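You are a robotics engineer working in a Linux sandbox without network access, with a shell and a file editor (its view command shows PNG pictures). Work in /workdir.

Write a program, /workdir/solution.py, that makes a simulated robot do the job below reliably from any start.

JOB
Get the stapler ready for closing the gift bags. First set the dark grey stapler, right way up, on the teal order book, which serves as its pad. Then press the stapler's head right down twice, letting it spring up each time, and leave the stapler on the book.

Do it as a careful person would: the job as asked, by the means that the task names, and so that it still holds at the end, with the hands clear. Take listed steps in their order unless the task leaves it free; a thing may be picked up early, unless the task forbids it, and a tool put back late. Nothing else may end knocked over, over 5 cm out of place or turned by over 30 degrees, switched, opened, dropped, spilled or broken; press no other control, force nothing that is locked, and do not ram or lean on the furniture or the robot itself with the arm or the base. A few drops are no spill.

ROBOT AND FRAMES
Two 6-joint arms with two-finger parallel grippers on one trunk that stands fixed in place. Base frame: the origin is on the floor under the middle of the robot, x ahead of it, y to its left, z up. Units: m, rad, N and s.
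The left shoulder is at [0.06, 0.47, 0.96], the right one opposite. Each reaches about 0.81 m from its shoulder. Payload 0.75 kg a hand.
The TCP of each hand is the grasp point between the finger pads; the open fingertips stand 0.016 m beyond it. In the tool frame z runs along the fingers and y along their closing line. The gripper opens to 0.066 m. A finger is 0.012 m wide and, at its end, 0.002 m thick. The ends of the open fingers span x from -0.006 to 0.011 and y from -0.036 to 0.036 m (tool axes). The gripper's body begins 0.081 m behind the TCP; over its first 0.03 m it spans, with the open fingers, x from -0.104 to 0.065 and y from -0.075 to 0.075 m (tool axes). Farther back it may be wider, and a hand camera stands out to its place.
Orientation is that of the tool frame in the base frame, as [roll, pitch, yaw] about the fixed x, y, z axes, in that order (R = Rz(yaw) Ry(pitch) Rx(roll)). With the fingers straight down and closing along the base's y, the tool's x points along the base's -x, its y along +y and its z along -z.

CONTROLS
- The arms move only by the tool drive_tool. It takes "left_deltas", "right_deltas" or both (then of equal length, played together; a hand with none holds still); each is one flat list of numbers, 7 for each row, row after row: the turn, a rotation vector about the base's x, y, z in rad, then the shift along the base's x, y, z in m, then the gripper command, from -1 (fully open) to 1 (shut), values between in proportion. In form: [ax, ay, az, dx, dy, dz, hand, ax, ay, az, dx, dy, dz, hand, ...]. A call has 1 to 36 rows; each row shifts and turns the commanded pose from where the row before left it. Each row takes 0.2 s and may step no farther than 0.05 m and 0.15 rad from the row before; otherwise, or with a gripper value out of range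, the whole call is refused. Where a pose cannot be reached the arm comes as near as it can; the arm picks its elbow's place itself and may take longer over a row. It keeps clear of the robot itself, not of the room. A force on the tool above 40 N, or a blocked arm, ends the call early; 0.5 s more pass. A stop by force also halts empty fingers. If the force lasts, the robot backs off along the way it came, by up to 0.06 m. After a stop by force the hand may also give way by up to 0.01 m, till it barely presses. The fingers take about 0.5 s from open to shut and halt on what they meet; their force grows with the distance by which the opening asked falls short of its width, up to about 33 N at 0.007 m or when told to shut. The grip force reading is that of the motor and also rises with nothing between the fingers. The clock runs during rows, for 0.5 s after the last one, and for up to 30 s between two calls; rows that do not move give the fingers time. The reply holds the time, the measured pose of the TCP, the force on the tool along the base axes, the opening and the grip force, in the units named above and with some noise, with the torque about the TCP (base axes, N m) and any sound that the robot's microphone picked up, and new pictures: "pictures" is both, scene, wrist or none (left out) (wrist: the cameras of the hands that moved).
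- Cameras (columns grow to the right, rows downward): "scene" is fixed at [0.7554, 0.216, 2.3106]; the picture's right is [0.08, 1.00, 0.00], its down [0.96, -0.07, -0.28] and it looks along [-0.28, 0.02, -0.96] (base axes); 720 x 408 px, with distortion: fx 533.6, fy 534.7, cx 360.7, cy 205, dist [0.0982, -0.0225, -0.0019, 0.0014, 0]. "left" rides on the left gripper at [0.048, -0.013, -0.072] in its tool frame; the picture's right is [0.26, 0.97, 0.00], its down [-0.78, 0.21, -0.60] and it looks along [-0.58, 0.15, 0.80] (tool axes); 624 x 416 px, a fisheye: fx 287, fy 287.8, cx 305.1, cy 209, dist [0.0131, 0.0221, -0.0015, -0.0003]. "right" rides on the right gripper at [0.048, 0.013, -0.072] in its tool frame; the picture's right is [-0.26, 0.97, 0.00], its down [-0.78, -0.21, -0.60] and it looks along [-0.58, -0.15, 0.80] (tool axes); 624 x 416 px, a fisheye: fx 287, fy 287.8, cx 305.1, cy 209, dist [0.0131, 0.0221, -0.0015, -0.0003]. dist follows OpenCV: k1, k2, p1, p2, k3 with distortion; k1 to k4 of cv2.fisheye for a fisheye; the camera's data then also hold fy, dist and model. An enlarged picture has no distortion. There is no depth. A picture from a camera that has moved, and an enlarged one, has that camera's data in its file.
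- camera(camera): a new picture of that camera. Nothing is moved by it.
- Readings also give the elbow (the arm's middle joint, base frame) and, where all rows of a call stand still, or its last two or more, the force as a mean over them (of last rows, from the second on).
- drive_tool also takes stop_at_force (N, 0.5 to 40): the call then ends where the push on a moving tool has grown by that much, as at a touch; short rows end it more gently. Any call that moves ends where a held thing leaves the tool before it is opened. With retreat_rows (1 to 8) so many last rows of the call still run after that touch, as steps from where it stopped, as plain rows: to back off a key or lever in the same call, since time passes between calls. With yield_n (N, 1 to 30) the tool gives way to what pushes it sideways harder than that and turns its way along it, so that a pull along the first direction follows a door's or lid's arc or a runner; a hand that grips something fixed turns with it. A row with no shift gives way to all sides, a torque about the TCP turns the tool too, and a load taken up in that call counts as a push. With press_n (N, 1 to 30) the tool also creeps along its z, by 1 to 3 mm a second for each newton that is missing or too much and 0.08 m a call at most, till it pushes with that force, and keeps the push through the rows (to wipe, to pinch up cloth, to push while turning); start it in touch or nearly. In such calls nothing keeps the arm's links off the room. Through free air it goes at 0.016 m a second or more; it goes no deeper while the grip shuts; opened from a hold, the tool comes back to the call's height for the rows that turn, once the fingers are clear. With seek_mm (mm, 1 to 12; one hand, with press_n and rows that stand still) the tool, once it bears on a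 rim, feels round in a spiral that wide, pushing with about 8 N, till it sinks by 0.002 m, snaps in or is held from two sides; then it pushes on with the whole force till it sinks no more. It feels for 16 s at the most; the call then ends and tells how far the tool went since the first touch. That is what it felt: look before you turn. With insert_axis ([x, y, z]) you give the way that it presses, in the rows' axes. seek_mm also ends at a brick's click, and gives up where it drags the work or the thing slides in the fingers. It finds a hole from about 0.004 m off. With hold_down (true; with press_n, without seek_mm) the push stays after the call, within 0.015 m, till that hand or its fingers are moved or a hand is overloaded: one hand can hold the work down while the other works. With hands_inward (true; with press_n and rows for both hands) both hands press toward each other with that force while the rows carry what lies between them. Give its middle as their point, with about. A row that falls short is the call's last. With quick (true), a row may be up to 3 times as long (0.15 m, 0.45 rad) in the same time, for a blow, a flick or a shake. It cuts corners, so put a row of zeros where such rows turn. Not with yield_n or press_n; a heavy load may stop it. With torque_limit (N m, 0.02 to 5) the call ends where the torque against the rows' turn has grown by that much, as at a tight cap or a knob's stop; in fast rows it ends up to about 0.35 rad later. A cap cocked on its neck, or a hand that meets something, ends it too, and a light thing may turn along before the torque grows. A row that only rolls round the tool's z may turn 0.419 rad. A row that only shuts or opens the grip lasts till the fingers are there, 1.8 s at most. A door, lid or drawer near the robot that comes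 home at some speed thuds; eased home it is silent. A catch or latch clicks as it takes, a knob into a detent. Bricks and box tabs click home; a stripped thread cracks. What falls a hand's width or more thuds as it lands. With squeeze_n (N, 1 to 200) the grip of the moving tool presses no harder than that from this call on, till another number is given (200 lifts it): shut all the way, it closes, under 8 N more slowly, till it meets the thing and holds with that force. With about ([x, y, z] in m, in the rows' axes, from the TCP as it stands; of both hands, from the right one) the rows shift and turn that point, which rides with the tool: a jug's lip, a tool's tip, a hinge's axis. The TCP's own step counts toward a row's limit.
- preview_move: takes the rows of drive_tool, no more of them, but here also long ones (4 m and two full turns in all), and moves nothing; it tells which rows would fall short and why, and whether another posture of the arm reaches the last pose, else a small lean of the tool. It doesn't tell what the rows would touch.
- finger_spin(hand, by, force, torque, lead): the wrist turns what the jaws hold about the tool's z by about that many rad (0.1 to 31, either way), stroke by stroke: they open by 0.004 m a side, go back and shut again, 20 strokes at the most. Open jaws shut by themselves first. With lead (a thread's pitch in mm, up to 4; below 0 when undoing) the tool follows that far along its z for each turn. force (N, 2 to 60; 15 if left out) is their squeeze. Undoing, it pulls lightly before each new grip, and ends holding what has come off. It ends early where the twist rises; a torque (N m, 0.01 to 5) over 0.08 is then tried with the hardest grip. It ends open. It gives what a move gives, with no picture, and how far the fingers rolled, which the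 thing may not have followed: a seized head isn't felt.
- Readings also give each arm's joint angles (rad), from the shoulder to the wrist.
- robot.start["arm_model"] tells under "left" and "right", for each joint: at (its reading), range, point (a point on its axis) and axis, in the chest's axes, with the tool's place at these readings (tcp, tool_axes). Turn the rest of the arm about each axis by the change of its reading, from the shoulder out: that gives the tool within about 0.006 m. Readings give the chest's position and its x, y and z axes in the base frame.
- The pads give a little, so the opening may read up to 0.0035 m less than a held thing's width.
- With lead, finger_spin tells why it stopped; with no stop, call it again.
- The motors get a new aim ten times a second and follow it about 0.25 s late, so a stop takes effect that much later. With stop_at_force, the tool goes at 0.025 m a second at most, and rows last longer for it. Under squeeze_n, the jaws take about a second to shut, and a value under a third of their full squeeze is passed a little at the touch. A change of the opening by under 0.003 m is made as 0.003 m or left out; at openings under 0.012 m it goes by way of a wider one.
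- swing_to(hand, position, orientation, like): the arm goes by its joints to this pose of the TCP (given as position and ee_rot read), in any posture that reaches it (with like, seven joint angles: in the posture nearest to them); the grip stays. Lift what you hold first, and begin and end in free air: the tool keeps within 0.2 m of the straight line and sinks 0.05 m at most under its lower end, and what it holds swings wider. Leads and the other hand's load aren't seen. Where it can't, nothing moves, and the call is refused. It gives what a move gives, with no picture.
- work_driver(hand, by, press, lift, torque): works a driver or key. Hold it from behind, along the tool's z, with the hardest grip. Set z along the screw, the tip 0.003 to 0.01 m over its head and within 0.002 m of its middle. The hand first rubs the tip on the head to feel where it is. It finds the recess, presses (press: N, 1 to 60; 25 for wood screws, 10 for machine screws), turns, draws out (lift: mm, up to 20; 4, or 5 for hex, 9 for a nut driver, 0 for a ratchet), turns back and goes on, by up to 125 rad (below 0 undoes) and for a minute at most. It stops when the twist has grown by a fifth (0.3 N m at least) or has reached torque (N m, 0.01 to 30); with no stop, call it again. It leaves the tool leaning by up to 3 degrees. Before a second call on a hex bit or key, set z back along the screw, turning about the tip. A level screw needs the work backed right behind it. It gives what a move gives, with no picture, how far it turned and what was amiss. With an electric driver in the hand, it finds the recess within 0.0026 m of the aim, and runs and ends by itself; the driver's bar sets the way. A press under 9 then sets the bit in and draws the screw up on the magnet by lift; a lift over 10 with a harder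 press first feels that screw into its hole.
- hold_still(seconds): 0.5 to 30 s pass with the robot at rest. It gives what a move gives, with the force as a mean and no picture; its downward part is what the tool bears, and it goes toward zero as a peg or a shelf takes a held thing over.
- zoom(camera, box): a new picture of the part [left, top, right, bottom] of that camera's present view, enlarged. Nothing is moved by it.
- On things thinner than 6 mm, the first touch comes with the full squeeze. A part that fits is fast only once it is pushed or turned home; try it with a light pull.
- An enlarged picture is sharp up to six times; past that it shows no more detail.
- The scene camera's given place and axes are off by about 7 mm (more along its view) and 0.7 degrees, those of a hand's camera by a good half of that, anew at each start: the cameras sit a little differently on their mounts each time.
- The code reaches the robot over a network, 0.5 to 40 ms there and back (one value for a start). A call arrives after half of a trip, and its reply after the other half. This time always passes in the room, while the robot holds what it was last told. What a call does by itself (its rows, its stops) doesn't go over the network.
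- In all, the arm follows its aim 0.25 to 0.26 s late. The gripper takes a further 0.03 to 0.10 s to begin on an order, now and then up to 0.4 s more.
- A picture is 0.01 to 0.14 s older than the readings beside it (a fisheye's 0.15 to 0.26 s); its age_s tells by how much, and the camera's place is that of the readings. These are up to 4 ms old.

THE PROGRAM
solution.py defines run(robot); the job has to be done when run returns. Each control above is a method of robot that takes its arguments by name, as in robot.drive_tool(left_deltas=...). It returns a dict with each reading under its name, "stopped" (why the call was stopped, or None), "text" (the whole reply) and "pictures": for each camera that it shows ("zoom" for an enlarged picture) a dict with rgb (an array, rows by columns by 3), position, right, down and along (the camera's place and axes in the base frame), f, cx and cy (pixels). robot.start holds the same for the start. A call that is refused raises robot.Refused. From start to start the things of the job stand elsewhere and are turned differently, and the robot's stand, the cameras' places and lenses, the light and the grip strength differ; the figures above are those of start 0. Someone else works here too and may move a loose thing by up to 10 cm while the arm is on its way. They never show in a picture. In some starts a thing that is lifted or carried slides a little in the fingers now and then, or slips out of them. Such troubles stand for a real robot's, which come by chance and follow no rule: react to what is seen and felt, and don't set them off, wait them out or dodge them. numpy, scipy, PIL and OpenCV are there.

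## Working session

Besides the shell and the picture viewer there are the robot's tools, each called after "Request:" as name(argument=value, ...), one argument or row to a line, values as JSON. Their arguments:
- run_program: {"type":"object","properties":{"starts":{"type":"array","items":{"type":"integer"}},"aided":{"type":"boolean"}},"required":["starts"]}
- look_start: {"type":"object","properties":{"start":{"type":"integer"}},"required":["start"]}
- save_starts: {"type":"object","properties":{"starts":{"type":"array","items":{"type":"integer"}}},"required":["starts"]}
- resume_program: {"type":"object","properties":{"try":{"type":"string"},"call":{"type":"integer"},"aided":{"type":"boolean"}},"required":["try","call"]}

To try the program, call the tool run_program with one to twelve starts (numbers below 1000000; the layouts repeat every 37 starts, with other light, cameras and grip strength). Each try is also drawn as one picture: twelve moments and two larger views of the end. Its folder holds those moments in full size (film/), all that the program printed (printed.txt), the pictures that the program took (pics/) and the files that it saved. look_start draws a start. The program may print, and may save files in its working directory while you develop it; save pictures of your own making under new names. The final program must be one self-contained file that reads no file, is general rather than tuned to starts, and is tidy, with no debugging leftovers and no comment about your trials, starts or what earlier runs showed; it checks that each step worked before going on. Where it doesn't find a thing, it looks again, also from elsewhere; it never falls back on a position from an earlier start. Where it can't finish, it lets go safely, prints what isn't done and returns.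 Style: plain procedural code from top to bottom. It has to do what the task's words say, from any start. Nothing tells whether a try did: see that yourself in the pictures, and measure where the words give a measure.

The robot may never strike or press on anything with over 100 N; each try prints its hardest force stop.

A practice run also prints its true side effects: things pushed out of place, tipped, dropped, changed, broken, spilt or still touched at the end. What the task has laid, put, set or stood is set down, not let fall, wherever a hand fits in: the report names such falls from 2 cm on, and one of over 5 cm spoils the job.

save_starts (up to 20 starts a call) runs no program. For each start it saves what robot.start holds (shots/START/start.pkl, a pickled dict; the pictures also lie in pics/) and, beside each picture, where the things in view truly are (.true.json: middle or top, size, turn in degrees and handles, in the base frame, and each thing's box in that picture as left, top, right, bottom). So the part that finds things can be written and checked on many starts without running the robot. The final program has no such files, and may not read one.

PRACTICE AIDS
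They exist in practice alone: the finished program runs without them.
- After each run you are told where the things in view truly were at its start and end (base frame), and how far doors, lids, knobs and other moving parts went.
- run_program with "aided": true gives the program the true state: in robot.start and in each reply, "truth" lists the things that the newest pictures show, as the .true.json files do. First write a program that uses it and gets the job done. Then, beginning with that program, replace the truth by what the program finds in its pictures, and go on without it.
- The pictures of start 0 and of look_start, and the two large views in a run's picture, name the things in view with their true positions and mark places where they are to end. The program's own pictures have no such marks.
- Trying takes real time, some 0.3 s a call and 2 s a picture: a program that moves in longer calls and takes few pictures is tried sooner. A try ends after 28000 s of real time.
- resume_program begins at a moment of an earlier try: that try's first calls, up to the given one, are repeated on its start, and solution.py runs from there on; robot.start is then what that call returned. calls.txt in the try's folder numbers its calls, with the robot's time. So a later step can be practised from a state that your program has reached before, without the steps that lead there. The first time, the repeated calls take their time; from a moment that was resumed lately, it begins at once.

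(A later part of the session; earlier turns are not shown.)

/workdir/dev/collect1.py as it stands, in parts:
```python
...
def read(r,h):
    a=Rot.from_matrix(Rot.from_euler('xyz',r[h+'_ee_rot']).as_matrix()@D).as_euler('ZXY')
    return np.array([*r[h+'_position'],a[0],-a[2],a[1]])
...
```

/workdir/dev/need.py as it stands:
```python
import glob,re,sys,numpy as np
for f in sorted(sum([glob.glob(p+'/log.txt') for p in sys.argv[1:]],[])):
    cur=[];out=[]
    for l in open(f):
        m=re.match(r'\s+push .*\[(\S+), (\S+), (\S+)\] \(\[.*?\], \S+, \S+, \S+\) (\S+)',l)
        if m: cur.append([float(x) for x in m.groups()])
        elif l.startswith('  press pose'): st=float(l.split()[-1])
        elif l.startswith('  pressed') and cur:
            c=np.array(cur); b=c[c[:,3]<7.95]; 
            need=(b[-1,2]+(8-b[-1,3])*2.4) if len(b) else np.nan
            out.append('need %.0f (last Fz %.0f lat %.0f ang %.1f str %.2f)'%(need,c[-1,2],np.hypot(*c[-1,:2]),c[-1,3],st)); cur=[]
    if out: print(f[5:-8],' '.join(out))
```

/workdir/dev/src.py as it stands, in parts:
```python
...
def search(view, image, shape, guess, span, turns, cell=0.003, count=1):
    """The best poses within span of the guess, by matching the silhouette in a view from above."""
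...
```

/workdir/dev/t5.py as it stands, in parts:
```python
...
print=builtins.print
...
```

```bash
cd /workdir; python3 dev/need.py 'runs/023*'; grep -v "push\|lower h" runs/023_start85/log.txt | cut -c1-190
```

```text
023_start71 need nan (last Fz 33 lat 9 ang 8.0 str 0.50) need nan (last Fz 31 lat 11 ang 8.0 str 0.50)
023_start75 need 32 (last Fz 37 lat 11 ang 8.0 str 0.50) need 32 (last Fz 34 lat 10 ang 8.0 str 0.52)
023_start76 need 28 (last Fz 35 lat 9 ang 8.0 str 0.50) need nan (last Fz 33 lat 4 ang 8.0 str 0.50)
023_start77 need 35 (last Fz 38 lat 11 ang 8.0 str 0.52) need 35 (last Fz 37 lat 7 ang 8.0 str 0.52)
023_start78 need 29 (last Fz 34 lat 13 ang 8.0 str 0.50) need nan (last Fz 34 lat 10 ang 8.0 str 0.50)
023_start79 need 31 (last Fz 36 lat 13 ang 8.0 str 0.52) need 32 (last Fz 36 lat 14 ang 8.0 str 0.52)
023_start80 need 29 (last Fz 30 lat 14 ang 8.0 str 0.53) need 31 (last Fz 32 lat 18 ang 8.0 str 0.53)
023_start81 need nan (last Fz 36 lat 9 ang 8.0 str 0.50) need nan (last Fz 36 lat 9 ang 8.0 str 0.50)
023_start82 need nan (last Fz 32 lat 10 ang 8.0 str 0.50) need nan (last Fz 33 lat 9 ang 8.0 str 0.50)
023_start83 need nan (last Fz 32 lat 17 ang 8.0 str 0.52) need nan (last Fz 33 lat 15 ang 8.0 str 0.52)
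023_start84 need nan (last Fz 32 lat 10 ang 8.0 str 0.50) need nan (last Fz 32 lat 17 ang 8.0 str 0.52)
023_start85 need nan (last Fz 32 lat 13 ang 8.0 str 0.52) need nan (last Fz 33 lat 17 ang 8.0 str 0.52)
  v002 scene grey   3.2  -1.8   0.6  -0.6   0.3 178.9 sh 1.00 n 205 o 0.39 
  v003 scene teal   1.3   0.7   5.5  -0.4  -1.3  -3.6 sh 0.99 n 391 o 0.00 
survey margin -140.6 ([0.466, 0.151, 0.937], 28.0, 0, 0.92) -0.0 ([0.473, -0.044], -24.0) 6.1
  plan direct 3.00 ('left', (0, np.float64(0.8203047484373349), 0.024)) 3462
  plan relay 1.04 ('left', (0, np.float64(0.17453292519943295), 0)) [0.3675     0.05       0.92       4.45058959]
  v004 first       14.3  -6.1   3.5  -3.1  -0.6  -0.5 sh 0.98 n 215 o 0.56 
  v005 again        0.0   1.5   0.6  -0.3  -0.2   0.1 sh 0.96 n 191  
  v006 again       -0.8   0.6   0.4  -0.0  -0.4   0.3 sh 0.98 n 196  
  v007 again       -0.9   0.5   0.5   0.2  -0.0   0.3 sh 0.93 n 193  
  grasp err [ 0.8 -2.6  1.9 -0.2  0.3 -0.1] [-61.  10.  -0.] 0.521
  v008 held        -0.9   0.2  -0.0   0.0  -0.1   0.1 sh 0.95 n 135  ([0.467, 0.15, 0.967], 29.0, 0, 0.949) -0.0 ([0.473, -0.044], -24.0)
  v009 held         4.1   1.6 -24.2   5.2  -3.7   1.5 sh 0.98 n 65  ([0.453, 0.133, 0.942], 23.0, 4, 0.92) -0.0 ([0.473, -0.044], -24.0)
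  !! 29.6 ['stopped in row 1 (left hand): the held thing left the tool; the commanded pose is now the measured one'] stopped in row 1 (left hand): the held thing left the tool; the commanded
The stapler slipped from the fingers; looking for it.
  slipped ([0.453, 0.133, 0.942], 23.0, 4, 0.92) -0.0 ([0.473, -0.044], -24.0) 0.0
  v012 scene grey   5.2  -0.7   3.8  -3.9   0.0 -176.9 sh 0.99 n 198 o 0.27 
  v013 scene teal   1.2   0.7   5.4  -0.4  -1.4  -3.5 sh 0.97 n 382 o 0.00 
survey margin -123.0 ([0.453, 0.133, 0.942], 23.0, 4, 0.92) -0.0 ([0.473, -0.044], -24.0) 36.0
  plan direct 3.00 ('left', (0, np.float64(0.8203047484373349), 0.024)) 3630
  plan relay 1.00 ('left', (0, np.float64(0.17453292519943295), 0)) [0.3675     0.05       0.92       4.45058959]
  v014 first       14.1  -4.5   9.3  -2.7  -4.1  -0.5 sh 0.99 n 217 o 0.67 
  v015 again        2.6   1.9   2.2  -0.3  -0.7   0.2 sh 0.98 n 197  
  v016 again       -0.8   0.8   1.5   0.3  -0.8   0.3 sh 0.98 n 197  
  v017 again        0.5   1.0   0.5  -0.1  -0.1   0.2 sh 0.95 n 192  
  grasp err [-1.7 -1.4  0.5 -0.4  0.2  0.1] [-67.  10.   0.] 0.505
  v018 held         1.8   0.0   0.0  -0.3   0.7  -0.3 sh 0.96 n 130  ([0.454, 0.132, 0.973], 22.0, 3, 0.952) -0.0 ([0.473, -0.044], -24.0)
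  v019 held         3.0   5.9 -24.2   7.0  -2.5   1.8 sh 0.98 n 60  ([0.443, 0.118, 0.943], 17.0, 4, 0.92) -0.0 ([0.473, -0.044], -24.0)
  !! 59.3 ['stopped in row 1 (left hand): the held thing left the tool; the commanded pose is now the measured one'] stopped in row 1 (left hand): the held thing left the tool; the commanded
The stapler slipped from the fingers; looking for it.
  slipped ([0.443, 0.118, 0.943], 17.0, 4, 0.92) -0.0 ([0.473, -0.044], -24.0) 0.0
  v022 scene grey   5.7   0.4   5.4   4.3  -0.6 177.0 sh 0.99 n 201 o 0.29 
  v023 scene teal   1.2   0.6   5.1  -0.4  -1.3  -3.6 sh 0.92 n 362 o 0.00 
survey margin -108.7 ([0.443, 0.118, 0.943], 17.0, 4, 0.92) -0.0 ([0.473, -0.044], -24.0) 66.9
  plan direct 3.02 ('left', (0, np.float64(0.8203047484373349), 0.024)) 3784
  plan relay 0.97 ('left', (0, np.float64(0.17453292519943295), 0)) [0.3675     0.05       0.92       4.45058959]
  v024 first       13.7  -2.8  10.4  -2.5  -4.6  -0.4 sh 0.98 n 222 o 0.48 
  v025 again        0.5   2.2   3.3   0.2  -1.3   0.3 sh 0.97 n 192  
  v026 again       -0.1   0.9   0.9   0.1  -0.8   0.2 sh 0.95 n 190  
  v027 again        2.0   1.3  -0.0  -0.0   0.3   0.1 sh 0.94 n 189  
  grasp err [-2.1  1.8  0.5  0.1  0.1  0.2] [-73.  10.   0.] 0.504
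  v028 held         3.7   0.3   0.2   0.3   1.4   0.2 sh 0.97 n 132  ([0.443, 0.116, 0.972], 17.0, 3, 0.95) -0.0 ([0.473, -0.044], -24.0)
  v029 held         2.4  -0.2  -0.9  -1.3  -0.3  -0.4 sh 0.98 n 125  ([0.426, 0.098, 0.981], 9.0, 4, 0.958) -0.0 ([0.473, -0.044], -24.0)
  v030 held        -0.1   0.1   0.8   0.6   0.8   0.4 sh 0.98 n 127  ([0.408, 0.08, 0.986], 1.0, 5, 0.961) -0.0 ([0.473, -0.044], -24.0)
  v031 held        -0.6  -0.0  -0.1   0.1  -0.2  -0.1 sh 0.98 n 131  ([0.392, 0.062, 0.979], -7.0, 5, 0.955) -0.0 ([0.473, -0.044], -24.0)
  v032 held        -0.0  -0.1  -0.5  -0.4  -0.4  -0.2 sh 0.99 n 131  ([0.375, 0.045, 0.974], -15.0, 4, 0.952) -0.0 ([0.473, -0.044], -24.0)
  placed ([0.374, 0.043, 0.937], -16.0, 0, 0.92) -0.0 ([0.473, -0.044], -24.0) 0.0286
  v035 scene grey   3.5   7.1  -1.8   0.1   1.2 -175.4 sh 0.99 n 210 o 1.14 
  v036 scene teal   1.3   0.7   5.6  -0.4  -1.4  -3.6 sh 0.99 n 391 o 0.00 
survey margin -106.5 ([0.372, 0.046, 0.937], -16.0, 0, 0.92) -0.0 ([0.473, -0.044], -24.0) 116.4
  plan direct 0.21 ('right', (3.141592653589793, np.float64(0.4886921905584123), 0)) 3532
  plan relay 0.85 ('left', (0, np.float64(0.17453292519943295), 0)) [0.3675     0.05       0.92       4.45058959]
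  v037 first       14.1  18.7  -7.1   3.3  -4.1   4.2 sh 0.94 n 216 o 1.62 
  v038 again        1.8  -1.5   0.2  -0.0  -0.1   0.6 sh 0.99 n 171  
  v039 again        0.9  -0.8   0.1  -0.3   0.1  -0.1 sh 0.99 n 157  
  v040 again        5.1  -0.8   1.0  -0.1   0.6   1.0 sh 0.96 n 107  
  v041 again        8.2  -1.4   1.8  -0.6   0.0  -0.1 sh 0.88 n 106  
  grasp err [ 3.1  5.9 -5.3  0.2 -0.5 -0.3] [75. 28. -0.] 0.545
  v042 held         0.7   1.3   0.6   1.3   0.3  -0.1 sh 0.99 n 66  ([0.373, 0.046, 0.969], -15.0, 0, 0.951) -0.0 ([0.473, -0.044], -24.0)
  v043 held         0.9   0.0   0.3   0.6  -0.0  -0.0 sh 0.99 n 66  ([0.394, 0.032, 0.976], -17.0, 0, 0.958) -0.0 ([0.473, -0.044], -24.0)
  v044 held         0.8  -0.0   0.2  -0.0   0.1   0.1 sh 0.99 n 66  ([0.414, 0.013, 0.972], -19.0, 1, 0.954) -0.0 ([0.473, -0.044], -24.0)
  !! 145.4 ['stopped in row 2 (right hand): the held thing left the tool; the commanded pose is now the measured one'] stopped in row 2 (right hand): the held thing left the tool; the comman
The stapler slipped from the fingers; looking for it.
  slipped ([0.409, 0.005, 0.937], -25.0, 0, 0.92) -0.0 ([0.476, -0.046], -25.0) 0.0
  v047 scene grey   1.9   6.0  -4.7   0.2   2.1 -175.0 sh 0.94 n 210 o 0.59 
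  v048 scene teal   2.8   1.8   4.1  -0.1  -1.0  -4.1 sh 0.99 n 391 o 0.00 
survey margin -51.0 ([0.409, 0.005, 0.937], -25.0, 0, 0.92) -0.0 ([0.476, -0.046], -25.0) 153.3
  plan direct 0.19 ('right', (3.141592653589793, np.float64(0.4886921905584123), 0)) 3768
  plan relay 1.02 ('right', (3.141592653589793, np.float64(0.4886921905584123), 0)) [0.38      0.0375    0.92      4.1887902]
  v049 first       46.8  21.5  10.9   3.2   7.0   5.7 sh 0.88 n 145 o 0.60 
  v050 again       16.8  -0.7  -4.8  -0.6  -1.6  -0.4 sh 0.78 n 115  
The stapler could not be taken where it had been seen; looking again.
  v052 scene grey  -3.8   6.0  -7.2   0.7   2.7 -176.6 sh 0.79 n 195 o 0.02 
  v053 scene grey  28.0  -7.2  32.8   3.1  -6.9 170.4 sh 0.47 n 114 o 0.28 
  v054 scene grey  50.8   0.8  19.4   0.0  -0.4  -4.5 sh 0.74 n 128 o 0.19 
  v055 scene teal   2.8   1.9   4.2  -0.1  -1.0  -4.1 sh 0.99 n 391 o 0.00 
survey margin -51.5 ([0.409, 0.005, 0.937], -25.0, 0, 0.92) -0.0 ([0.476, -0.046], -25.0) 170.8
  plan direct 0.35 ('right', (3.141592653589793, np.float64(0.6108652381980153), 0)) 3810
  plan relay 1.13 ('right', (3.141592653589793, np.float64(0.3490658503988659), 0)) [0.38      0.0125    0.92      4.1887902]
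  v056 first       10.3  17.3  -5.9   3.7  -4.3   5.8 sh 0.80 n 183 o 0.52 
  v057 again        3.5  -3.8  -1.2  -1.0   0.1   1.3 sh 0.80 n 133  
  v058 again       -0.8  -2.6  -0.4   1.2  -0.3  -0.3 sh 0.96 n 138  
  v059 again        3.3  -1.2   0.2  -0.1   0.8   1.7 sh 0.91 n 107  
  grasp err [ 3.4  3.   0.  -1.4 -0.7  0. ] [62. 34.  0.] 0.516
  v060 held         0.5   1.2   1.2   1.7  -0.7  -1.4 sh 0.99 n 83  ([0.411, 0.006, 0.971], -25.0, 0, 0.953) -0.0 ([0.476, -0.046], -25.0)
  v061 held         0.1   0.0   0.0   0.2   0.0   0.0 sh 0.99 n 84  ([0.432, -0.009, 0.975], -24.0, 1, 0.956) -0.0 ([0.476, -0.046], -25.0)
  v062 held         0.0  -0.0  -0.0  -0.1   0.0  -0.0 sh 0.99 n 83  ([0.453, -0.026, 0.984], -23.0, 2, 0.963) -0.0 ([0.476, -0.046], -25.0)
  v063 held         0.2  -0.1   0.1   0.2  -0.1   0.1 sh 0.99 n 84  ([0.476, -0.043, 0.974], -21.0, 2, 0.955) -0.0 ([0.476, -0.046], -25.0)
  placed ([0.478, -0.041, 0.947], -22.0, 0, 0.929) -0.0 ([0.476, -0.046], -25.0) 0.0282
  v066 scene grey   1.3   1.2   5.8  -0.5  -3.0 178.5 sh 0.98 n 237 o 0.41 
  v067 scene teal  -0.9   0.6   3.7  -0.4  -1.0  -4.1 sh 1.00 n 392 o 0.00 
survey margin 17.1 ([0.476, -0.043, 0.946], -22.0, 0, 0.929) -0.0 ([0.476, -0.046], -25.0) 217.2
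  v068 first       15.7  16.6  -8.1   3.1  -5.4   4.4 sh 0.99 n 234 o 1.90 
  v069 again        1.6  -2.5  -1.4  -0.4  -0.2   0.6 sh 0.98 n 198  
  v069 book 18      0.4   1.6  -2.7  -0.5  -0.7   0.2 sh 1.00 n 223  
  press pose right [ 69.  26. -10.] 0.5219552774118282
  pressed sunk 16.9 give 0.04 went True touch 15.0
  v070 again       -3.2   0.6   0.2   0.0   0.1   0.0 sh 1.00 n 213  
  v070 book 19      2.2  -0.6  -1.1  -0.7  -1.0  -0.4 sh 1.00 n 231  
  press pose right [69. 27. -8.] 0.5222638653576647
  pressed sunk 15.8 give 0.00 went True touch 16.4
  v071 again       -2.2   1.6   0.2  -0.1  -0.1   0.3 sh 0.97 n 223  
  v071 book 16     -1.2  -0.9  -0.8  -0.5  -0.6  -0.2 sh 1.00 n 219  
  v073 scene grey   5.3   3.2   6.2  -0.7  -2.5 178.7 sh 0.97 n 234 o 0.47 
  v074 scene teal  -0.7   0.5   4.1  -0.3  -1.1  -4.0 sh 0.99 n 391 o 0.00 
survey margin 11.8 ([0.48, -0.038, 0.946], -22.0, 0, 0.929) -0.0 ([0.476, -0.046], -25.0) 275.2
Done: the stapler stands on the book and its head was pressed twice.
```

```bash
cd /workdir; grep -v "lower h" runs/023_start77/log.txt | cut -c1-190; for f in runs/023*/log.txt; do echo -n "$f "; grep " held " $f | sed -E 's/.*\], [-0-9.]+, ([0-9]+), (0\.[0-9]+)\).*/\2/' | awk '{printf "%d ", ($1-0.92)*1000}'; echo; done
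```

```text
  v002 scene grey   4.9  -3.2 -13.5   0.3   0.0 -179.3 sh 1.00 n 204 o 0.85 
  v003 scene teal   0.7  -0.3  -4.9  -0.2  -0.1   0.4 sh 1.00 n 392 o 0.00 
survey margin -181.7 ([0.377, 0.172, 0.937], 81.0, 0, 0.92) -0.0 ([0.373, -0.039], 71.0) 5.9
  plan direct 0.35 ('left', (0, np.float64(0.6108652381980153), 0)) 2436
  plan relay 0.97 ('left', (0, np.float64(0.0), 0)) [0.38       0.1625     0.92       6.02138592]
  v004 first       23.2   1.9  18.3   5.9  -6.5  -4.4 sh 1.00 n 221 o 1.50 
  v005 again        0.0  -0.0   0.0   0.0   0.0   0.0 sh 0.00 n 0  
The stapler could not be taken where it had been seen; looking again.
  v007 scene grey  -5.3   2.4 -15.1   0.1   0.4  -4.7 sh 0.98 n 197 o 0.44 
  v008 scene teal   0.7  -0.3  -4.9  -0.1  -0.1   0.3 sh 1.00 n 392 o 0.00 
survey margin -119.2 ([0.384, 0.086, 0.937], 95.0, 0, 0.92) -0.0 ([0.373, -0.039], 71.0) 23.1
  plan direct 0.36 ('left', (0, np.float64(0.4886921905584123), 0)) 2312
  plan relay 0.98 ('left', (0, np.float64(0.0), 0)) [0.38 0.1  0.92 0.  ]
  v009 first       23.9   0.5  17.6   3.7  -7.9  -3.8 sh 1.00 n 220 o 1.49 
  v010 again       -2.6  -2.7   2.6   0.9  -0.1  -0.6 sh 0.99 n 198  
  v011 again       -1.6  -0.7   0.5   0.4   0.1  -0.5 sh 0.99 n 199  
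  v012 again       -0.4  -0.2   0.6   0.7   0.8  -0.1 sh 0.97 n 179  
  grasp err [-0.8  0.1 -0.6  0.   0.7 -0.5] [ 5. 29. -0.] 0.488
  v013 held         3.1   0.1   0.4  -0.1  -0.7  -0.4 sh 0.76 n 83  ([0.385, 0.085, 0.975], 94.0, 0, 0.958) -0.0 ([0.373, -0.039], 71.0)
  v014 held         0.0  -0.0  -0.1  -0.2  -0.6  -0.1 sh 0.72 n 79  ([0.385, 0.064, 0.987], 90.0, 3, 0.967) -0.0 ([0.373, -0.039], 71.0)
  v015 held         2.3  -0.0  -3.7  -0.0   0.6   0.1 sh 0.83 n 90  ([0.381, 0.038, 0.968], 85.0, 3, 0.947) -0.0 ([0.373, -0.039], 71.0)
  v016 held        -0.6  -0.3   1.2   0.6   2.4   1.0 sh 0.92 n 91  ([0.38, 0.011, 0.974], 79.0, 3, 0.953) -0.0 ([0.373, -0.039], 71.0)
  !! 53.3 ['stopped in row 2 (left hand): the held thing left the tool; the commanded pose is now the measured one'] stopped in row 2 (left hand): the held thing left the tool; the commanded
The stapler slipped from the fingers; looking for it.
  slipped ([0.379, -0.005, 0.946], 75.0, 0, 0.929) -0.0 ([0.373, -0.039], 71.0) 0.0
  v019 scene grey   3.5  -0.9  -0.3   0.7  -1.1 -175.4 sh 0.98 n 221 o 0.87 
  v020 scene teal   0.8  -0.0  -5.7  -0.3  -0.2   0.3 sh 0.82 n 324 o 0.00 
  v021 scene teal  51.3   1.3  -5.8  -0.4  -0.2   0.3 sh 0.83 n 328 o 0.00 
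  v022 scene teal -55.0   1.0  -5.6  -0.5  -0.4   0.2 sh 0.81 n 302 o 0.00 
survey margin -7.2 ([0.379, -0.005, 0.946], 75.0, 0, 0.929) -0.0 ([0.373, -0.039], 71.0) 61.3
  plan direct 0.36 ('left', (0, np.float64(0.4886921905584123), 0)) 3366
  plan relay 1.20 ('left', (0, np.float64(0.4886921905584123), 0)) [0.38       0.05       0.92       6.02138592]
  v023 first       18.4   9.7  13.7   6.3  -6.1  -2.3 sh 0.98 n 216 o 1.37 
  v024 again       -1.5  -2.0   1.5   0.1  -0.2  -0.4 sh 0.93 n 184  
  v025 again       -0.1  -0.8   0.3  -0.0   0.2  -0.5 sh 0.93 n 186  
  v026 again       12.1  -0.5   2.0   1.0   0.4  -0.6 sh 0.74 n 137  
  v027 again        0.0   0.1   0.1  -0.1   1.6   1.0 sh 0.82 n 152  
  grasp err [ 0.1 -0.3  0.6 -1.4  2.1  0.2] [-17.  30.   0.] 0.547
  v028 held        -9.3   0.0  -2.0  -0.4  -0.0  -0.4 sh 0.94 n 112  ([0.379, -0.007, 0.967], 74.0, 0, 0.949) -0.0 ([0.373, -0.039], 71.0)
  v029 held         1.8   0.1   0.5   0.5   0.8   0.2 sh 0.91 n 105  ([0.383, -0.023, 0.983], 72.0, 1, 0.964) -0.0 ([0.373, -0.039], 71.0)
  v030 held        -1.4  -0.0   0.3   0.2  -0.5   0.1 sh 0.92 n 105  ([0.381, -0.042, 0.974], 70.0, 1, 0.955) -0.0 ([0.373, -0.039], 71.0)
  placed ([0.385, -0.042, 0.946], 69.0, 0, 0.929) -0.0 ([0.373, -0.039], 71.0) 0.0286
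  v033 scene grey   2.6  -0.1   3.3   0.9   0.7 179.3 sh 1.00 n 225 o 0.92 
  v034 scene teal   0.8  -0.0  -6.1  -0.4  -0.3   0.3 sh 1.00 n 392 o 0.00 
survey margin 10.1 ([0.383, -0.039, 0.946], 69.0, 0, 0.929) -0.0 ([0.373, -0.039], 71.0) 104.9
  v035 first        2.0  -1.6  -2.8  -2.5  -1.3   1.7 sh 1.00 n 229 o 0.79 
  v036 again        0.1  -0.9  -1.3  -0.4   0.1   0.3 sh 0.97 n 183  
  v036 book 10      0.3   0.7  -0.9  -0.4  -0.3   0.6 sh 0.99 n 144  
  press pose right [160. -14. -25.] 0.5170477249870589
    push [ 0.1  0.1 -4.2  0.2 -0.1  0.1] step [-0. -0. -7.] [1.7, 1.0, 6.2] 
    push [  0.3   0.3 -10.8   0.3  -0.1   0.1] step [-0.1 -0.1 -7. ] [1.6, 1.4, 6.5] 
    push [  1.4   0.8 -15.    0.5  -0.6  -0.2] step [-0.2 -0.2 -7. ] [6.3, 8.2, 13.1] 
    push [  1.9   0.5 -16.8   0.6  -1.   -0.9] step [-0.8 -0.5 -7. ] [7.3, 8.0, 16.2] 
    push [  2.3   0.4 -18.3   0.8  -1.4  -1.6] step [-0.9 -0.4 -7. ] [6.7, 7.5, 18.5] 
    push [  2.4   0.  -19.7   0.8  -1.7  -2.3] step [-1.  -0.4 -7. ] [6.9, 7.1, 19.5] 
    push [  2.9   0.  -21.9   1.   -1.9  -2.5] step [-0.9 -0.2 -7. ] [7.7, 6.3, 25.1] 
    push [  3.5  -0.1 -24.3   1.1  -2.3  -3.1] step [-0.9 -0.3 -7. ] [7.5, 6.3, 27.1] ([0.384, -0.038, 0.946], 70.0, 0, 0.929) 5.1 ([0.373, -0.039], 71.0)
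    push [  4.   -0.1 -27.2   1.1  -2.5  -3.5] step [-1.  -0.4 -7. ] [9.2, 7.2, 30.1] ([0.384, -0.038, 0.946], 70.0, 0, 0.929) 6.4 ([0.373, -0.039], 71.0)
    push [  4.3   0.3 -28.5   1.3  -2.9  -3.9] step [-0.  -0.  -5.7] [8.6, 6.9, 31.1] ([0.384, -0.037, 0.946], 70.0, 0, 0.929) 7.2 ([0.373, -0.039], 71.0)
    push [  5.    0.9 -29.5   1.3  -2.9  -4.3] step [-0. -0. -5.] [5.6, 3.1, 33.5] ([0.384, -0.037, 0.946], 70.0, 0, 0.929) 7.5 ([0.373, -0.039], 71.0)
    push [  5.3   1.5 -30.5   1.4  -3.1  -4.7] step [-0.  -0.  -3.9] [7.4, 3.9, 35.1] ([0.384, -0.036, 0.946], 70.0, 0, 0.929) 8.0 ([0.373, -0.039], 71.0)
    push [  5.9   2.2 -30.6   1.6  -3.3  -5. ] step [-0. -0. -2.] [8.9, 6.7, 38.5] ([0.384, -0.035, 0.946], 70.0, 0, 0.929) 8.0 ([0.373, -0.039], 71.0)
  pressed sunk 15.6 give 0.05 went True touch 15.0
  v037 again       -0.8  -1.1  -0.6  -0.5   0.4  -0.3 sh 0.96 n 182  
  v037 book 10     -0.2  -0.6   0.3  -0.6  -0.2   0.1 sh 0.99 n 172  
  press pose right [159. -16. -25.] 0.5159022793002886
    push [ 0.3  0.1 -5.4  0.  -0.1  0. ] step [-0. -0. -7.] [2.4, 1.1, 6.0] 
    push [  0.6   0.1 -11.7   0.   -0.1  -0. ] step [-0.2 -0.1 -7. ] [1.2, 1.5, 7.6] 
    push [  1.6   0.5 -14.6   0.2  -0.7  -0.6] step [-0.4 -0.1 -7. ] [7.4, 7.0, 14.6] 
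    push [  2.3   0.5 -16.2   0.3  -1.1  -1.2] step [-1.  -0.3 -7. ] [6.4, 6.9, 17.2] 
    push [  2.5   0.4 -17.5   0.5  -1.5  -1.9] step [-1.2 -0.4 -7. ] [8.0, 7.0, 19.4] 
    push [  2.9  -0.2 -19.4   0.6  -2.   -2.6] step [-1.1 -0.4 -7. ] [9.9, 7.5, 22.6] 
    push [  3.3  -0.2 -21.6   0.7  -2.2  -3. ] step [-1.1 -0.1 -7. ] [10.7, 7.6, 24.8] 
    push [  4.   -0.2 -24.1   0.9  -2.6  -3.5] step [-1.1 -0.2 -7. ] [9.3, 7.9, 28.6] ([0.382, -0.038, 0.946], 70.0, 0, 0.929) 5.7 ([0.373, -0.039], 71.0)
    push [  4.3   0.2 -25.6   0.9  -2.8  -4. ] step [-0.  -0.  -6.9] [8.3, 4.9, 29.4] ([0.382, -0.038, 0.946], 70.0, 0, 0.929) 6.5 ([0.373, -0.039], 71.0)
    push [  4.9   0.9 -27.9   1.1  -3.1  -4.4] step [-0. -0. -7.] [4.8, 2.5, 33.4] ([0.382, -0.037, 0.946], 70.0, 0, 0.929) 7.4 ([0.373, -0.039], 71.0)
    push [  5.4   1.6 -28.9   1.3  -3.3  -4.9] step [-0.  -0.  -4.2] [6.3, 2.6, 36.9] ([0.383, -0.036, 0.946], 70.0, 0, 0.929) 8.0 ([0.373, -0.039], 71.0)
  !! 158.1 ['stopped in row 1 (right hand): the force on the tool passed its limit at 48 N (the readings are from after the stop); the commanded pose is now the measured one'] stopped in row
  pressed sunk 14.3 give 0.24 went True touch 14.6
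  v038 again        1.0   3.2   0.4   0.0   0.1  -2.3 sh 0.98 n 193  
  v038 book 11     -0.7  -1.7   0.7  -0.8   0.1   0.4 sh 0.99 n 198  
  v040 scene grey   2.5  -2.9   4.9   1.1   0.5 176.9 sh 1.00 n 226 o 0.95 
  v041 scene teal  -0.5   3.2  -6.0  -0.4  -0.4   0.4 sh 1.00 n 392 o 0.00 
survey margin 9.3 ([0.384, -0.037, 0.946], 67.0, 0, 0.929) -0.0 ([0.373, -0.039], 71.0) 175.1
Done: the stapler stands on the book and its head was pressed twice.
runs/023_start71/log.txt 32 43 33 32 31 32 32 32 31 
runs/023_start75/log.txt 32 29 23 24 34 31 29 27 26 26 26 21 26 34 35 34 34 38 44 32 
runs/023_start76/log.txt 28 11 26 35 34 33 28 40 36 36 33 36 36 35 38 
runs/023_start77/log.txt 37 46 26 32 -920 28 43 34 
runs/023_start78/log.txt 34 39 37 32 32 29 29 31 
runs/023_start79/log.txt 30 34 32 32 30 29 28 29 28 28 29 41 40 29 29 33 37 32 33 36 36 
runs/023_start80/log.txt 0 0 0 0 0 0 0 6 9 9 
runs/023_start81/log.txt 36 34 34 35 28 33 36 34 33 34 32 32 33 
runs/023_start82/log.txt 26 27 36 35 26 26 25 28 
runs/023_start83/log.txt 31 36 33 33 38 25 31 28 7 33 31 31 32 33 33 35 
runs/023_start84/log.txt 30 21 30 35 34 37 40 37 31 34 37 33 32 30 29 31 
runs/023_start85/log.txt 28 0 -920 31 0 -920 29 37 40 34 31 30 37 33 -920 32 35 42 34 
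```

```bash
cd /workdir; grep -v "push" runs/023_start80/log.txt | cut -c1-190; cat runs/023_start80/moves.txt | sed -n 1,50p | cut -c1-200
```

```text
  v002 scene grey  -2.3  -0.3 -11.4   0.4   0.1   0.2 sh 0.99 n 224 o 0.54 
  v003 scene teal   3.1  -2.4   8.6   0.7  -0.6   2.9 sh 0.99 n 391 o 0.00 
survey margin -169.3 ([0.539, 0.069, 0.937], 141.0, 0, 0.92) -0.0 ([0.49, -0.135], 3.0) 5.5
  plan direct 2.84 ('right', (0, np.float64(0.7155849933176751), 0.024)) 10876
  plan relay 3.06 ('left', (0, np.float64(0.0), 0)) [0.355      0.05       0.92       4.71238898]
  v004 first        6.8 -13.1   4.3   3.9  -0.5  -3.9 sh 1.00 n 211 o 1.43 
  v005 again       -0.6   0.5   0.6   0.2   0.2   0.1 sh 1.00 n 203  
  v006 again       -0.4  -0.1   0.6   0.3   0.3   0.1 sh 0.99 n 194  
  v007 again       -0.1   0.9  -0.4   0.6   0.7   0.4 sh 0.80 n 134  
  grasp err [-0.6  0.3  0.6 -0.2 -0.5 -0.3] [50. 42. -0.] 0.584
  !! 26.3 ['stopped in row 1 (right hand): the force on the tool passed its limit at 40 N (the readings are from after the stop); the commanded pose is now the measured one'] stopped in row 
  v008 held       -12.1  -0.7 -12.1  -0.7  17.7  -0.6 sh 0.99 n 129  ([0.529, 0.058, 0.961], 141.0, 19, 0.92) -0.0 ([0.49, -0.135], 3.0)
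  v009 held         4.6  -0.2   7.5  -0.2  -9.3  -0.1 sh 0.98 n 130  ([0.526, 0.04, 0.951], 146.0, 11, 0.92) -0.0 ([0.49, -0.135], 3.0)
  v010 held        -5.5   0.1  -6.0  -0.1   8.4  -0.0 sh 0.99 n 118  ([0.523, 0.036, 0.962], 146.0, 19, 0.92) -0.0 ([0.49, -0.135], 3.0)
  v011 held        -4.3   0.6  -5.8  -0.3   7.3   1.5 sh 0.98 n 128  ([0.517, 0.009, 0.97], 152.0, 27, 0.92) -0.0 ([0.49, -0.135], 3.0)
  v012 held        -0.0   0.4  -0.3   0.3   0.3   0.7 sh 0.97 n 88  ([0.513, -0.017, 0.97], 157.0, 26, 0.92) -0.0 ([0.49, -0.135], 3.0)
  v013 held        -0.0   0.8  -1.1  -0.2   1.1   1.9 sh 0.98 n 86  ([0.509, -0.042, 0.971], 162.0, 27, 0.92) -0.0 ([0.49, -0.135], 3.0)
  v014 held        -0.2   0.6  -0.3   0.4   0.4   0.7 sh 0.97 n 59  ([0.504, -0.065, 0.97], 167.0, 27, 0.92) -0.0 ([0.49, -0.135], 3.0)
  v015 held        -1.0   0.5  -0.5   0.9   0.7  -1.0 sh 0.92 n 33  ([0.498, -0.089, 0.972], 172.0, 24, 0.926) -0.0 ([0.49, -0.135], 3.0)
  v016 held         0.3  -2.3   2.1  -0.0  -2.2  -3.7 sh 0.99 n 149  ([0.494, -0.115, 0.972], 176.0, 20, 0.929) -0.0 ([0.49, -0.135], 3.0)
  v017 held         1.0   0.2   2.1   0.8  -2.5  -0.3 sh 0.98 n 148  ([0.485, -0.138, 0.967], -176.0, 16, 0.929) -0.0 ([0.49, -0.135], 3.0)
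    lower h 23.5 [6.0, 0.5, 5.3]
    lower h 19.7 [4.2, 0.7, 6.3]
    lower h 15.5 [4.6, -0.5, 6.4]
    lower h 10.4 [4.0, -0.2, 4.7]
    lower h 6.2 [5.1, 0.4, 5.9]
    lower h 1.0 [3.5, 0.0, 5.9]
    lower h -4.0 [3.0, -0.1, 5.7]
    lower h -4.7 [9.8, 1.6, 10.0]
    lower h -4.7 [13.2, 2.6, 15.4]
  placed ([0.487, -0.129, 0.946], -176.0, 0, 0.929) -0.0 ([0.49, -0.135], 3.0) 0.0292
  v020 scene grey  -2.0   0.1  -0.6  -0.5  -0.2   4.1 sh 1.00 n 232 o 0.83 
  v021 scene teal   1.8  -1.9   6.7   0.6  -0.4   2.9 sh 0.99 n 391 o 0.00 
survey margin 19.1 ([0.487, -0.129, 0.946], -176.0, 0, 0.929) -0.0 ([0.49, -0.135], 3.0) 68.5
  v022 first        8.9  -6.6  -3.2   4.5  -3.5  -3.8 sh 1.00 n 223 o 1.01 
  v023 again       -2.4   2.1   1.0   0.5   0.6   0.4 sh 0.99 n 192  
  v023 book 10     -8.8   4.6   2.2  -1.3  -0.0   0.4 sh 1.00 n 339  
  press pose right [-86. -27.  15.] 0.532435420879949
  pressed sunk 15.4 give 0.06 went True touch 9.2
  v024 again        0.6   2.8  -0.8  -0.0  -0.1   1.1 sh 0.99 n 199  
  v024 book 13     -5.9   3.0   0.7  -1.9  -1.0  -0.3 sh 1.00 n 311  
  press pose right [-86. -22.  19.] 0.5320673942501842
  pressed sunk 14.1 give 0.00 went True touch 12.5
  v025 again       -0.2  -0.2  -0.6  -0.3  -0.2  -0.1 sh 0.99 n 198  
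  v025 book 13     -6.0  -0.0   1.5  -1.9  -0.9  -1.2 sh 1.00 n 325  
  v027 scene grey  -2.7  -1.2  -0.6  -0.4  -0.1   5.1 sh 1.00 n 231 o 0.89 
  v028 scene teal   1.7  -1.9   6.4   0.6  -0.4   2.9 sh 0.99 n 391 o 0.00 
survey margin 19.2 ([0.484, -0.13, 0.946], -175.0, 0, 0.929) -0.0 ([0.49, -0.135], 3.0) 133.4
Done: the stapler stands on the book and its head was pressed twice.
2.4 left cmd [0.27 0.51 1.13 0.   0.   0.  ] err [ 3.3  0.1  1.6 -0.2 -0.   0.4] F [9.6, 2.3, 6.8] w 0.066 str 0.430
5.5 right cmd [ 0.27 -0.51  1.13  0.   -0.    0.  ] err [ 0.3 -1.2  2.5 -0.3 -0.7  1.1] F [-2.5, 2.4, -9.8] w 0.066 str 0.431
12.2 right cmd [ 0.456 -0.014  1.03   0.876  0.716  0.   ] err [-2.1 -5.1 -2.6  0.5 -1.1  0.9] F [-12.9, -13.8, -3.4] w 0.066 str 0.520
16.0 right cmd [0.496 0.017 1.004 0.796 0.745 0.055] err [-1.  -2.3 -3.5  0.7 -0.9  0.7] F [-17.5, -18.8, -5.9] w 0.066 str 0.552
18.0 right cmd [0.513 0.037 0.979 0.799 0.738 0.062] err [-1.6 -3.8 -4.2  0.5 -0.5  0.4] F [-19.3, -21.0, -5.6] w 0.066 str 0.567
20.2 right cmd [0.526 0.052 0.961 0.804 0.727 0.072] err [-2.3 -3.  -4.2  0.6 -0.6  0.6] F [-22.0, -24.6, -5.9] w 0.066 str 0.583
23.4 right cmd [0.526 0.052 0.961 0.804 0.727 0.072] err [-2.  -2.8 -4.   0.7 -0.7  0.6] F [-21.1, -21.4, 0.3] w 0.0296 str 0.584
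24.3 right cmd [0.521 0.046 0.995 0.804 0.727 0.072] err [ -1.3  -1.9 -35.8   0.5  -3.3   0.5] F [-4.1, -5.3, -9.6] w 0.0296 str 0.586
25.2 right cmd [0.52  0.045 1.026 0.807 0.772 0.074] err [ -1.   -0.4 -41.2   0.6  -4.2   0.6] F [-2.3, -2.8, -10.7] w 0.0296 str 0.588
26.3 right cmd [0.52  0.044 1.026 0.805 0.775 0.073] err [ -1.2   0.2 -33.2   0.6  -3.5   0.7] F [-23.3, -25.2, -9.9] w 0.0296 str 0.587
28.7 right cmd [0.515 0.019 1.003 0.91  0.729 0.087] err [  1.    2.6 -24.5  -0.4  -1.9   0.5] F [24.5, 25.2, 2.6] w 0.0296 str 0.571
30.8 right cmd [0.515 0.019 1.022 0.91  0.729 0.087] err [  0.    1.9 -28.7  -0.2  -2.1   0.6] F [-3.8, -3.3, -11.6] w 0.0294 str 0.575
33.0 right cmd [ 0.512 -0.006  1.03   1.006  0.75   0.088] err [  2.3   3.2 -22.1  -0.1  -1.7   0.8] F [24.5, 21.5, 2.7] w 0.0294 str 0.563
35.4 right cmd [ 0.509 -0.032  1.029  1.096  0.77   0.088] err [  3.    1.6 -21.1  -0.1  -1.6   1.3] F [23.6, 18.1, 3.0] w 0.0294 str 0.547
37.8 right cmd [ 0.505 -0.057  1.028  1.185  0.789  0.086] err [  4.6   2.1 -17.2  -0.4  -1.    1.2] F [20.6, 15.1, -0.8] w 0.0294 str 0.533
40.1 right cmd [ 0.501 -0.083  1.025  1.267  0.806  0.085] err [  4.8   4.  -15.4  -0.4  -0.8   1.6] F [21.6, 12.8, -1.3] w 0.0294 str 0.523
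42.4 right cmd [ 0.497 -0.109  1.023  1.343  0.821  0.08 ] err [  3.8   3.9 -12.2  -0.1  -0.2   1.7] F [18.7, 11.3, -2.0] w 0.0294 str 0.511
44.6 right cmd [ 0.494 -0.135  1.02   1.418  0.833  0.073] err [  4.9   2.8 -11.4  -0.1   0.    2. ] F [20.2, 10.3, -1.5] w 0.0294 str 0.504
47.1 right cmd [ 0.488 -0.159  1.012  1.561  0.839  0.061] err [ 3.   0.8 -2.9 -0.4  0.6  1.3] F [13.8, 6.4, 0.6] w 0.0294 str 0.502
47.8 right cmd [ 0.49  -0.158  1.003  1.565  0.83   0.074] err [-0.2 -0.9  5.7 -0.1  1.1  0.9] F [-14.1, -5.0, -2.7] w 0.0294 str 0.503
48.5 right cmd [ 0.493 -0.156  0.994  1.56   0.821  0.081] err [-1.8 -1.6  6.6  0.2  1.2  1. ] F [-18.2, -9.0, -3.0] w 0.0294 str 0.503
50.7 right cmd [ 0.494 -0.155  0.993  1.559  0.819  0.066] err [-0.4 -2.1  6.8  0.3  1.2  1. ] F [-2.6, -2.6, 2.8] w 0.0294 str 0.504
51.4 right cmd [ 0.494 -0.154  0.988  1.559  0.819  0.066] err [ 1.4 -1.4  9.9  0.   1.3  0.5] F [6.0, 0.5, 5.3] w 0.0294 str 0.503
52.2 right cmd [ 0.492 -0.155  0.983  1.559  0.819  0.066] err [ 2.  -1.4 11.1  0.   1.3  0.4] F [4.2, 0.7, 6.3] w 0.0294 str 0.501
52.9 right cmd [ 0.492 -0.155  0.978  1.559  0.819  0.066] err [ 2.4 -1.5 11.9 -0.1  1.3  0.3] F [4.6, -0.5, 6.4] w 0.0294 str 0.498
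53.6 right cmd [ 0.491 -0.155  0.973  1.559  0.819  0.066] err [ 2.  -1.5 11.8 -0.   1.4  0.3] F [4.0, -0.2, 4.7] w 0.0292 str 0.496
54.3 right cmd [ 0.491 -0.155  0.968  1.559  0.819  0.066] err [ 1.6 -0.6 12.6 -0.   1.4  0.3] F [5.1, 0.4, 5.9] w 0.0292 str 0.494
55.0 right cmd [ 0.491 -0.155  0.963  1.559  0.819  0.066] err [ 1.9 -0.  12.4 -0.   1.4  0.3] F [3.5, 0.0, 5.9] w 0.0292 str 0.493
55.7 right cmd [ 0.491 -0.156  0.958  1.559  0.819  0.066] err [ 1.4  0.3 12.4  0.1  1.4  0.3] F [3.0, -0.1, 5.7] w 0.0292 str 0.491
56.5 right cmd [ 0.491 -0.156  0.953  1.559  0.819  0.066] err [ 1.5  1.  16.7  0.2  2.   0.1] F [9.8, 1.6, 10.0] w 0.0292 str 0.490
57.2 right cmd [ 0.491 -0.157  0.948  1.559  0.819  0.066] err [ 2.   1.9 21.7  0.1  2.6 -0.1] F [13.2, 2.6, 15.4] w 0.0292 str 0.489
58.9 right cmd [ 0.491 -0.157  0.96   1.559  0.819  0.066] err [1.5 1.4 9.6 0.  2.3 0.1] F [-4.0, 0.7, 1.8] w 0.0292 str 0.489
60.6 right cmd [ 0.491 -0.157  0.96   1.559  0.819  0.066] err [ 0.2 -0.6  7.4 -0.   1.3  0.6] F [-4.4, -1.8, 0.8] w 0.066 str 0.490
62.0 right cmd [ 0.492 -0.194  1.007  1.559  0.819  0.066] err [ -0.1   1.7 -11.    0.    0.8   2.6] F [-2.3, 0.2, -9.2] w 0.066 str 0.494
62.7 right cmd [ 0.493 -0.197  1.026  1.559  0.827  0.031] err [ 1.1  1.5 -9.8  0.2  0.9  3. ] F [-2.7, 0.8, -9.6] w 0.066 str 0.498
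63.6 right cmd [ 0.493 -0.195  1.056  1.559  0.842  0.077] err [ 2.2  0.5 -7.3  0.4  0.9  2.2] F [-5.8, 0.0, -9.2] w 0.066 str 0.515
68.5 right cmd [ 0.27 -0.51  1.13  0.    0.    0.  ] err [4.5 1.9 8.8 0.4 0.6 0.5] F [-0.7, 0.9, -9.8] w 0.066 str 0.436
74.8 right cmd [ 0.45  -0.087  1.054 -1.5   -0.39   0.297] err [-2.1 -1.2  6.4  0.3  2.9 -0.9] F [-15.2, -14.8, -7.1] w 0.066 str 0.541
79.0 right cmd [ 0.487 -0.081  1.021 -1.593 -0.569  0.172] err [-1.7 -1.   6.4  0.3  3.1 -0.7] F [-15.5, -10.2, -4.4] w 0.066 str 0.546
80.5 right cmd [ 0.487 -0.081  1.021 -1.593 -0.569  0.172] err [-1.3 -0.8  6.6  0.2  2.9 -0.6] F [-13.5, -9.4, -3.6] w 0.066 str 0.546
83.8 right cmd [ 0.487 -0.081  1.021 -1.593 -0.569  0.172] err [ 0.1  0.2  6.6  0.2  2.8 -0.6] F [-17.0, -12.3, -7.2] w 0.0 str 0.547
84.5 right cmd [ 0.483 -0.084  1.007 -1.582 -0.588  0.19 ] err [ 1.8  2.6 -1.8  0.   3.3 -1.6] F [18.8, 13.9, 8.7] w 0.0 str 0.535
85.2 right cmd [ 0.482 -0.086  1.015 -1.579 -0.596  0.207] err [ 2.   3.3 -9.2  0.3  3.6 -2.2] F [19.6, 15.3, 3.5] w 0.0 str 0.533
85.9 right cmd [ 0.481 -0.087  1.022 -1.584 -0.598  0.217] err [  1.6   2.7 -12.4   0.6   3.6  -2.4] F [11.6, 9.8, -2.3] w 0.0 str 0.532
86.6 right cmd [ 0.482 -0.086  1.026 -1.589 -0.598  0.222] err [  2.2   0.2 -14.3   0.5   4.1  -2.4] F [-2.1, -2.1, -9.4] w 0.0 str 0.532
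87.3 right cmd [ 0.482 -0.086  1.019 -1.589 -0.598  0.222] err [ 3.2  0.7 -7.3  0.3  3.8 -2. ] F [19.0, 12.7, 5.0] w 0.0 str 0.532
88.1 right cmd [ 0.481 -0.086  1.012 -1.589 -0.598  0.222] err [ 3.5  0.6 -7.8  0.3  3.8 -2.1] F [20.7, 14.7, 5.7] w 0.0 str 0.528
88.8 right cmd [ 0.481 -0.086  1.005 -1.589 -0.598  0.222] err [ 3.9  0.6 -1.   0.1  3.4 -1.3] F [18.8, 12.3, 7.1] w 0.0 str 0.525
89.5 right cmd [ 0.48  -0.086  0.998 -1.589 -0.598  0.222] err [ 4.2  0.5  5.8 -0.1  2.9 -0.9] F [15.8, 10.0, 9.1] w 0.0 str 0.523
90.2 right cmd [ 0.48  -0.086  0.991 -1.589 -0.598  0.222] err [ 4.3  0.5 11.5 -0.1  2.3 -0.3] F [16.7, 11.3, 11.6] w 0.0 str 0.519
```

View /workdir/runs/023_start85/film.png

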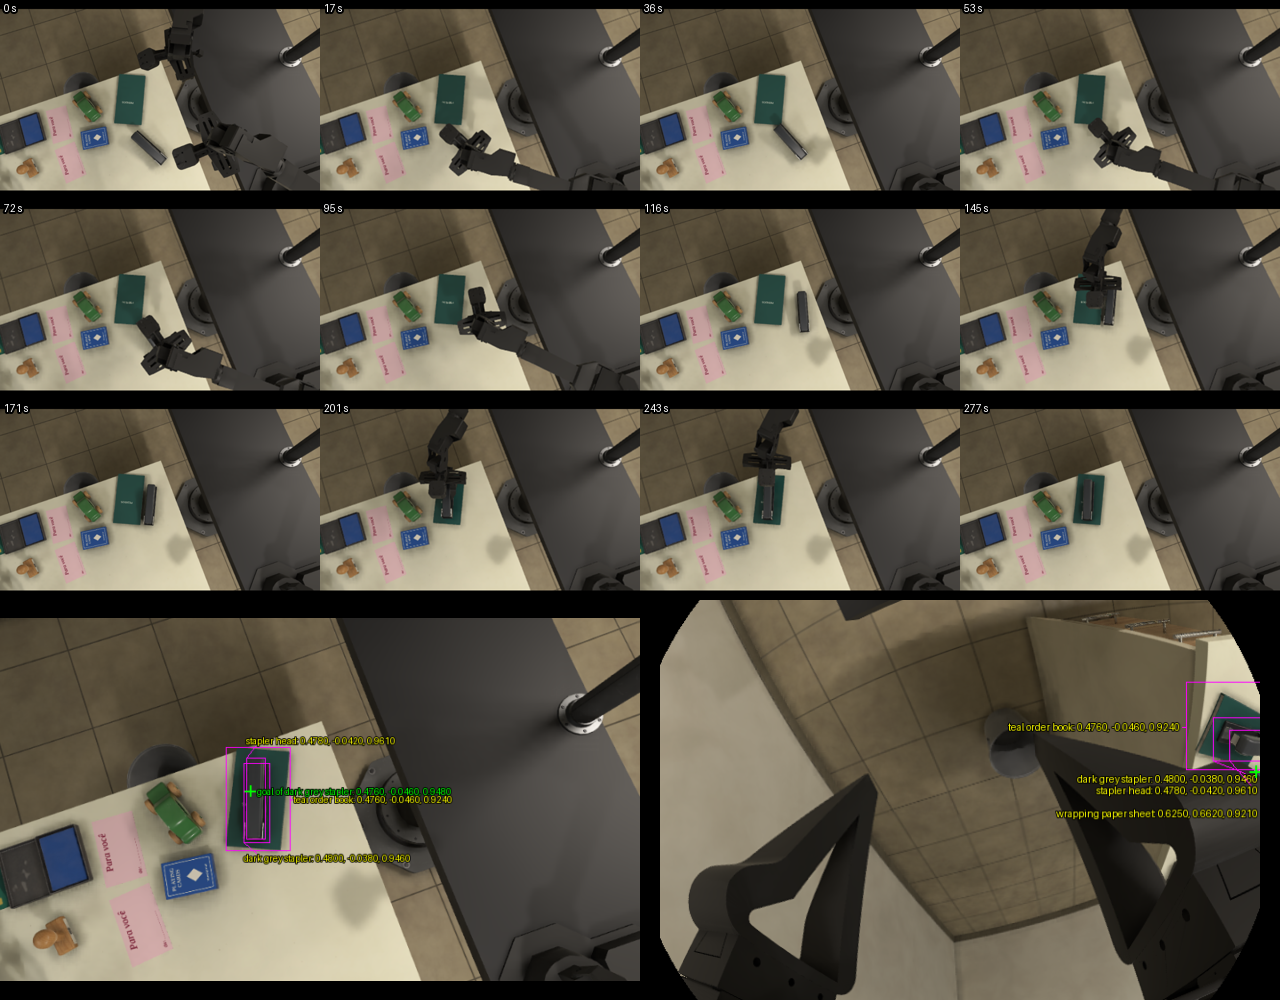

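```bash
cd /workdir; cat dev/t5.py; python3 - <<'EOF'
import glob,re
for f in sorted(glob.glob('runs/01[4-9]*/log.txt')+glob.glob('runs/02*/log.txt')):
    L=open(f).read().split('\n'); plan=None; tilts=[]; out=[]
    for i,l in enumerate(L):
        if l.startswith('  plan direct'):
            if plan: out.append((plan,tilts))
            d=float(l.split()[2]); r=L[i+1] if L[i+1].startswith('  plan relay') else None
            use=l if r is None or float(r.split()[2])>=d else r
            m=re.search(r"\('(\w+)', \(([\d.]+), np.float64\(([\d.]+)\), ([\d.]+)\)\)",use)
            plan=(use.split()[1],m.group(1),round(float(m.group(2))),round(float(m.group(3))*57.3),float(m.group(4))) if m else None; tilts=[]
        m=re.search(r' held .*?\], [-\d.]+, (\d+), ',l)
        if m: tilts.append(int(m.group(1)))
    if plan: out.append((plan,tilts))
    for p,t in out:
        if t and (p[4]>0 or max(t)>8): print(f[5:-8],p,t)
EOF
```

```text
import sys,pickle,json,glob,numpy as np,builtins,types
sys.path.insert(0,'dev')
from src import *
print=builtins.print
code=open('dev/src.py').read(); Ms=[]
for w in (5,12,25):
    M=types.ModuleType('m'); exec(code.replace('5 * np.maximum(far - 0.56, 0)','%g * np.maximum(far - 0.56, 0)'%w),M.__dict__); M.print=lambda *a:None; Ms.append(M)
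for s in range(37):
    st=pickle.load(open(f'shots/{s}/start.pkl','rb'))
    T=json.load(open(glob.glob(f'shots/{s}/pics/*scene.true.json')[0]))
    T=T if isinstance(T,list) else T.get('things',T)
    T={t['name']:t for t in T}
    a,b=T['dark grey stapler'],T['teal order book']
    S=level(*a['centre'][:2],COUNTER,np.radians(a['yaw']-90)); B=level(*b['centre'][:2],COUNTER+BOOK_THICK,np.radians(b['yaw']-90))
    rig={"failed":[],"bias":dict.fromkeys(HANDS,np.zeros(6)),"shoulder": {h: np.add(st["chest position"], st["arm_model"][h]["point"][1]) for h in HANDS}}
    view=make_view(st['pictures']['scene']); out=[]
    for M in Ms:
        cur=S; t=''
        for k in range(4):
            hand,g,spot=M.plan_carry(rig,cur,B,view); t+='%s%d/%d '%(hand[0],np.degrees(g[1]),g[2]*1000); cur=level(*spot)
            if spot[2]>0.925: break
        th=apply(cur,THUMB_SPOT); h=min(HANDS,key=lambda h:np.linalg.norm(th-rig['shoulder'][h])); q=thumb_pose(rig,h,cur,0,0,0)
        out.append(t+'far %.2f str %.2f tilt %d'%(np.linalg.norm(th-rig['shoulder'][h]),stretch(rig,h,q),np.degrees(np.hypot(*q[4:]))))
    print(s,out[0],*['' if o==p else ' =%d=> '%i+o for i,(p,o) in enumerate(zip(out,out[1:]))])
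014_start40 ('direct', 'left', 0, 28, 0.0) [0, 9]
015_start72 ('direct', 'left', 0, 35, 0.012) [0, 0]
016_start58 ('relay', 'left', 3, 41, 0.012) [1, 1]
016_start69 ('relay', 'left', 0, 41, 0.012) [0, 0]
016_start72 ('direct', 'left', 0, 35, 0.012) [0, 1]
018_start38 ('direct', 'right', 0, 41, 0.012) [3, 1]
018_start46 ('direct', 'right', 3, 35, 0.012) [1, 7]
020_start63 ('relay', 'left', 3, 20, 0.0) [1, 9]
020_start67 ('relay', 'left', 3, 28, 0.0) [0, 12]
020_start71 ('direct', 'left', 3, 20, 0.0) [0, 13]
020_start72 ('direct', 'left', 0, 35, 0.012) [0, 4]
021_start67 ('direct', 'right', 3, 35, 0.0) [11, 8, 2, 4, 9]
023_start75 ('relay', 'left', 3, 0, 0.0) [0, 1, 1, 1, 3, 4, 5, 6, 7, 8, 9, 9]
023_start75 ('direct', 'right', 3, 35, 0.012) [1, 1, 1, 2, 2, 2, 1, 2]
023_start80 ('direct', 'right', 0, 41, 0.024) [19, 11, 19, 27, 26, 27, 27, 24, 20, 16]
```

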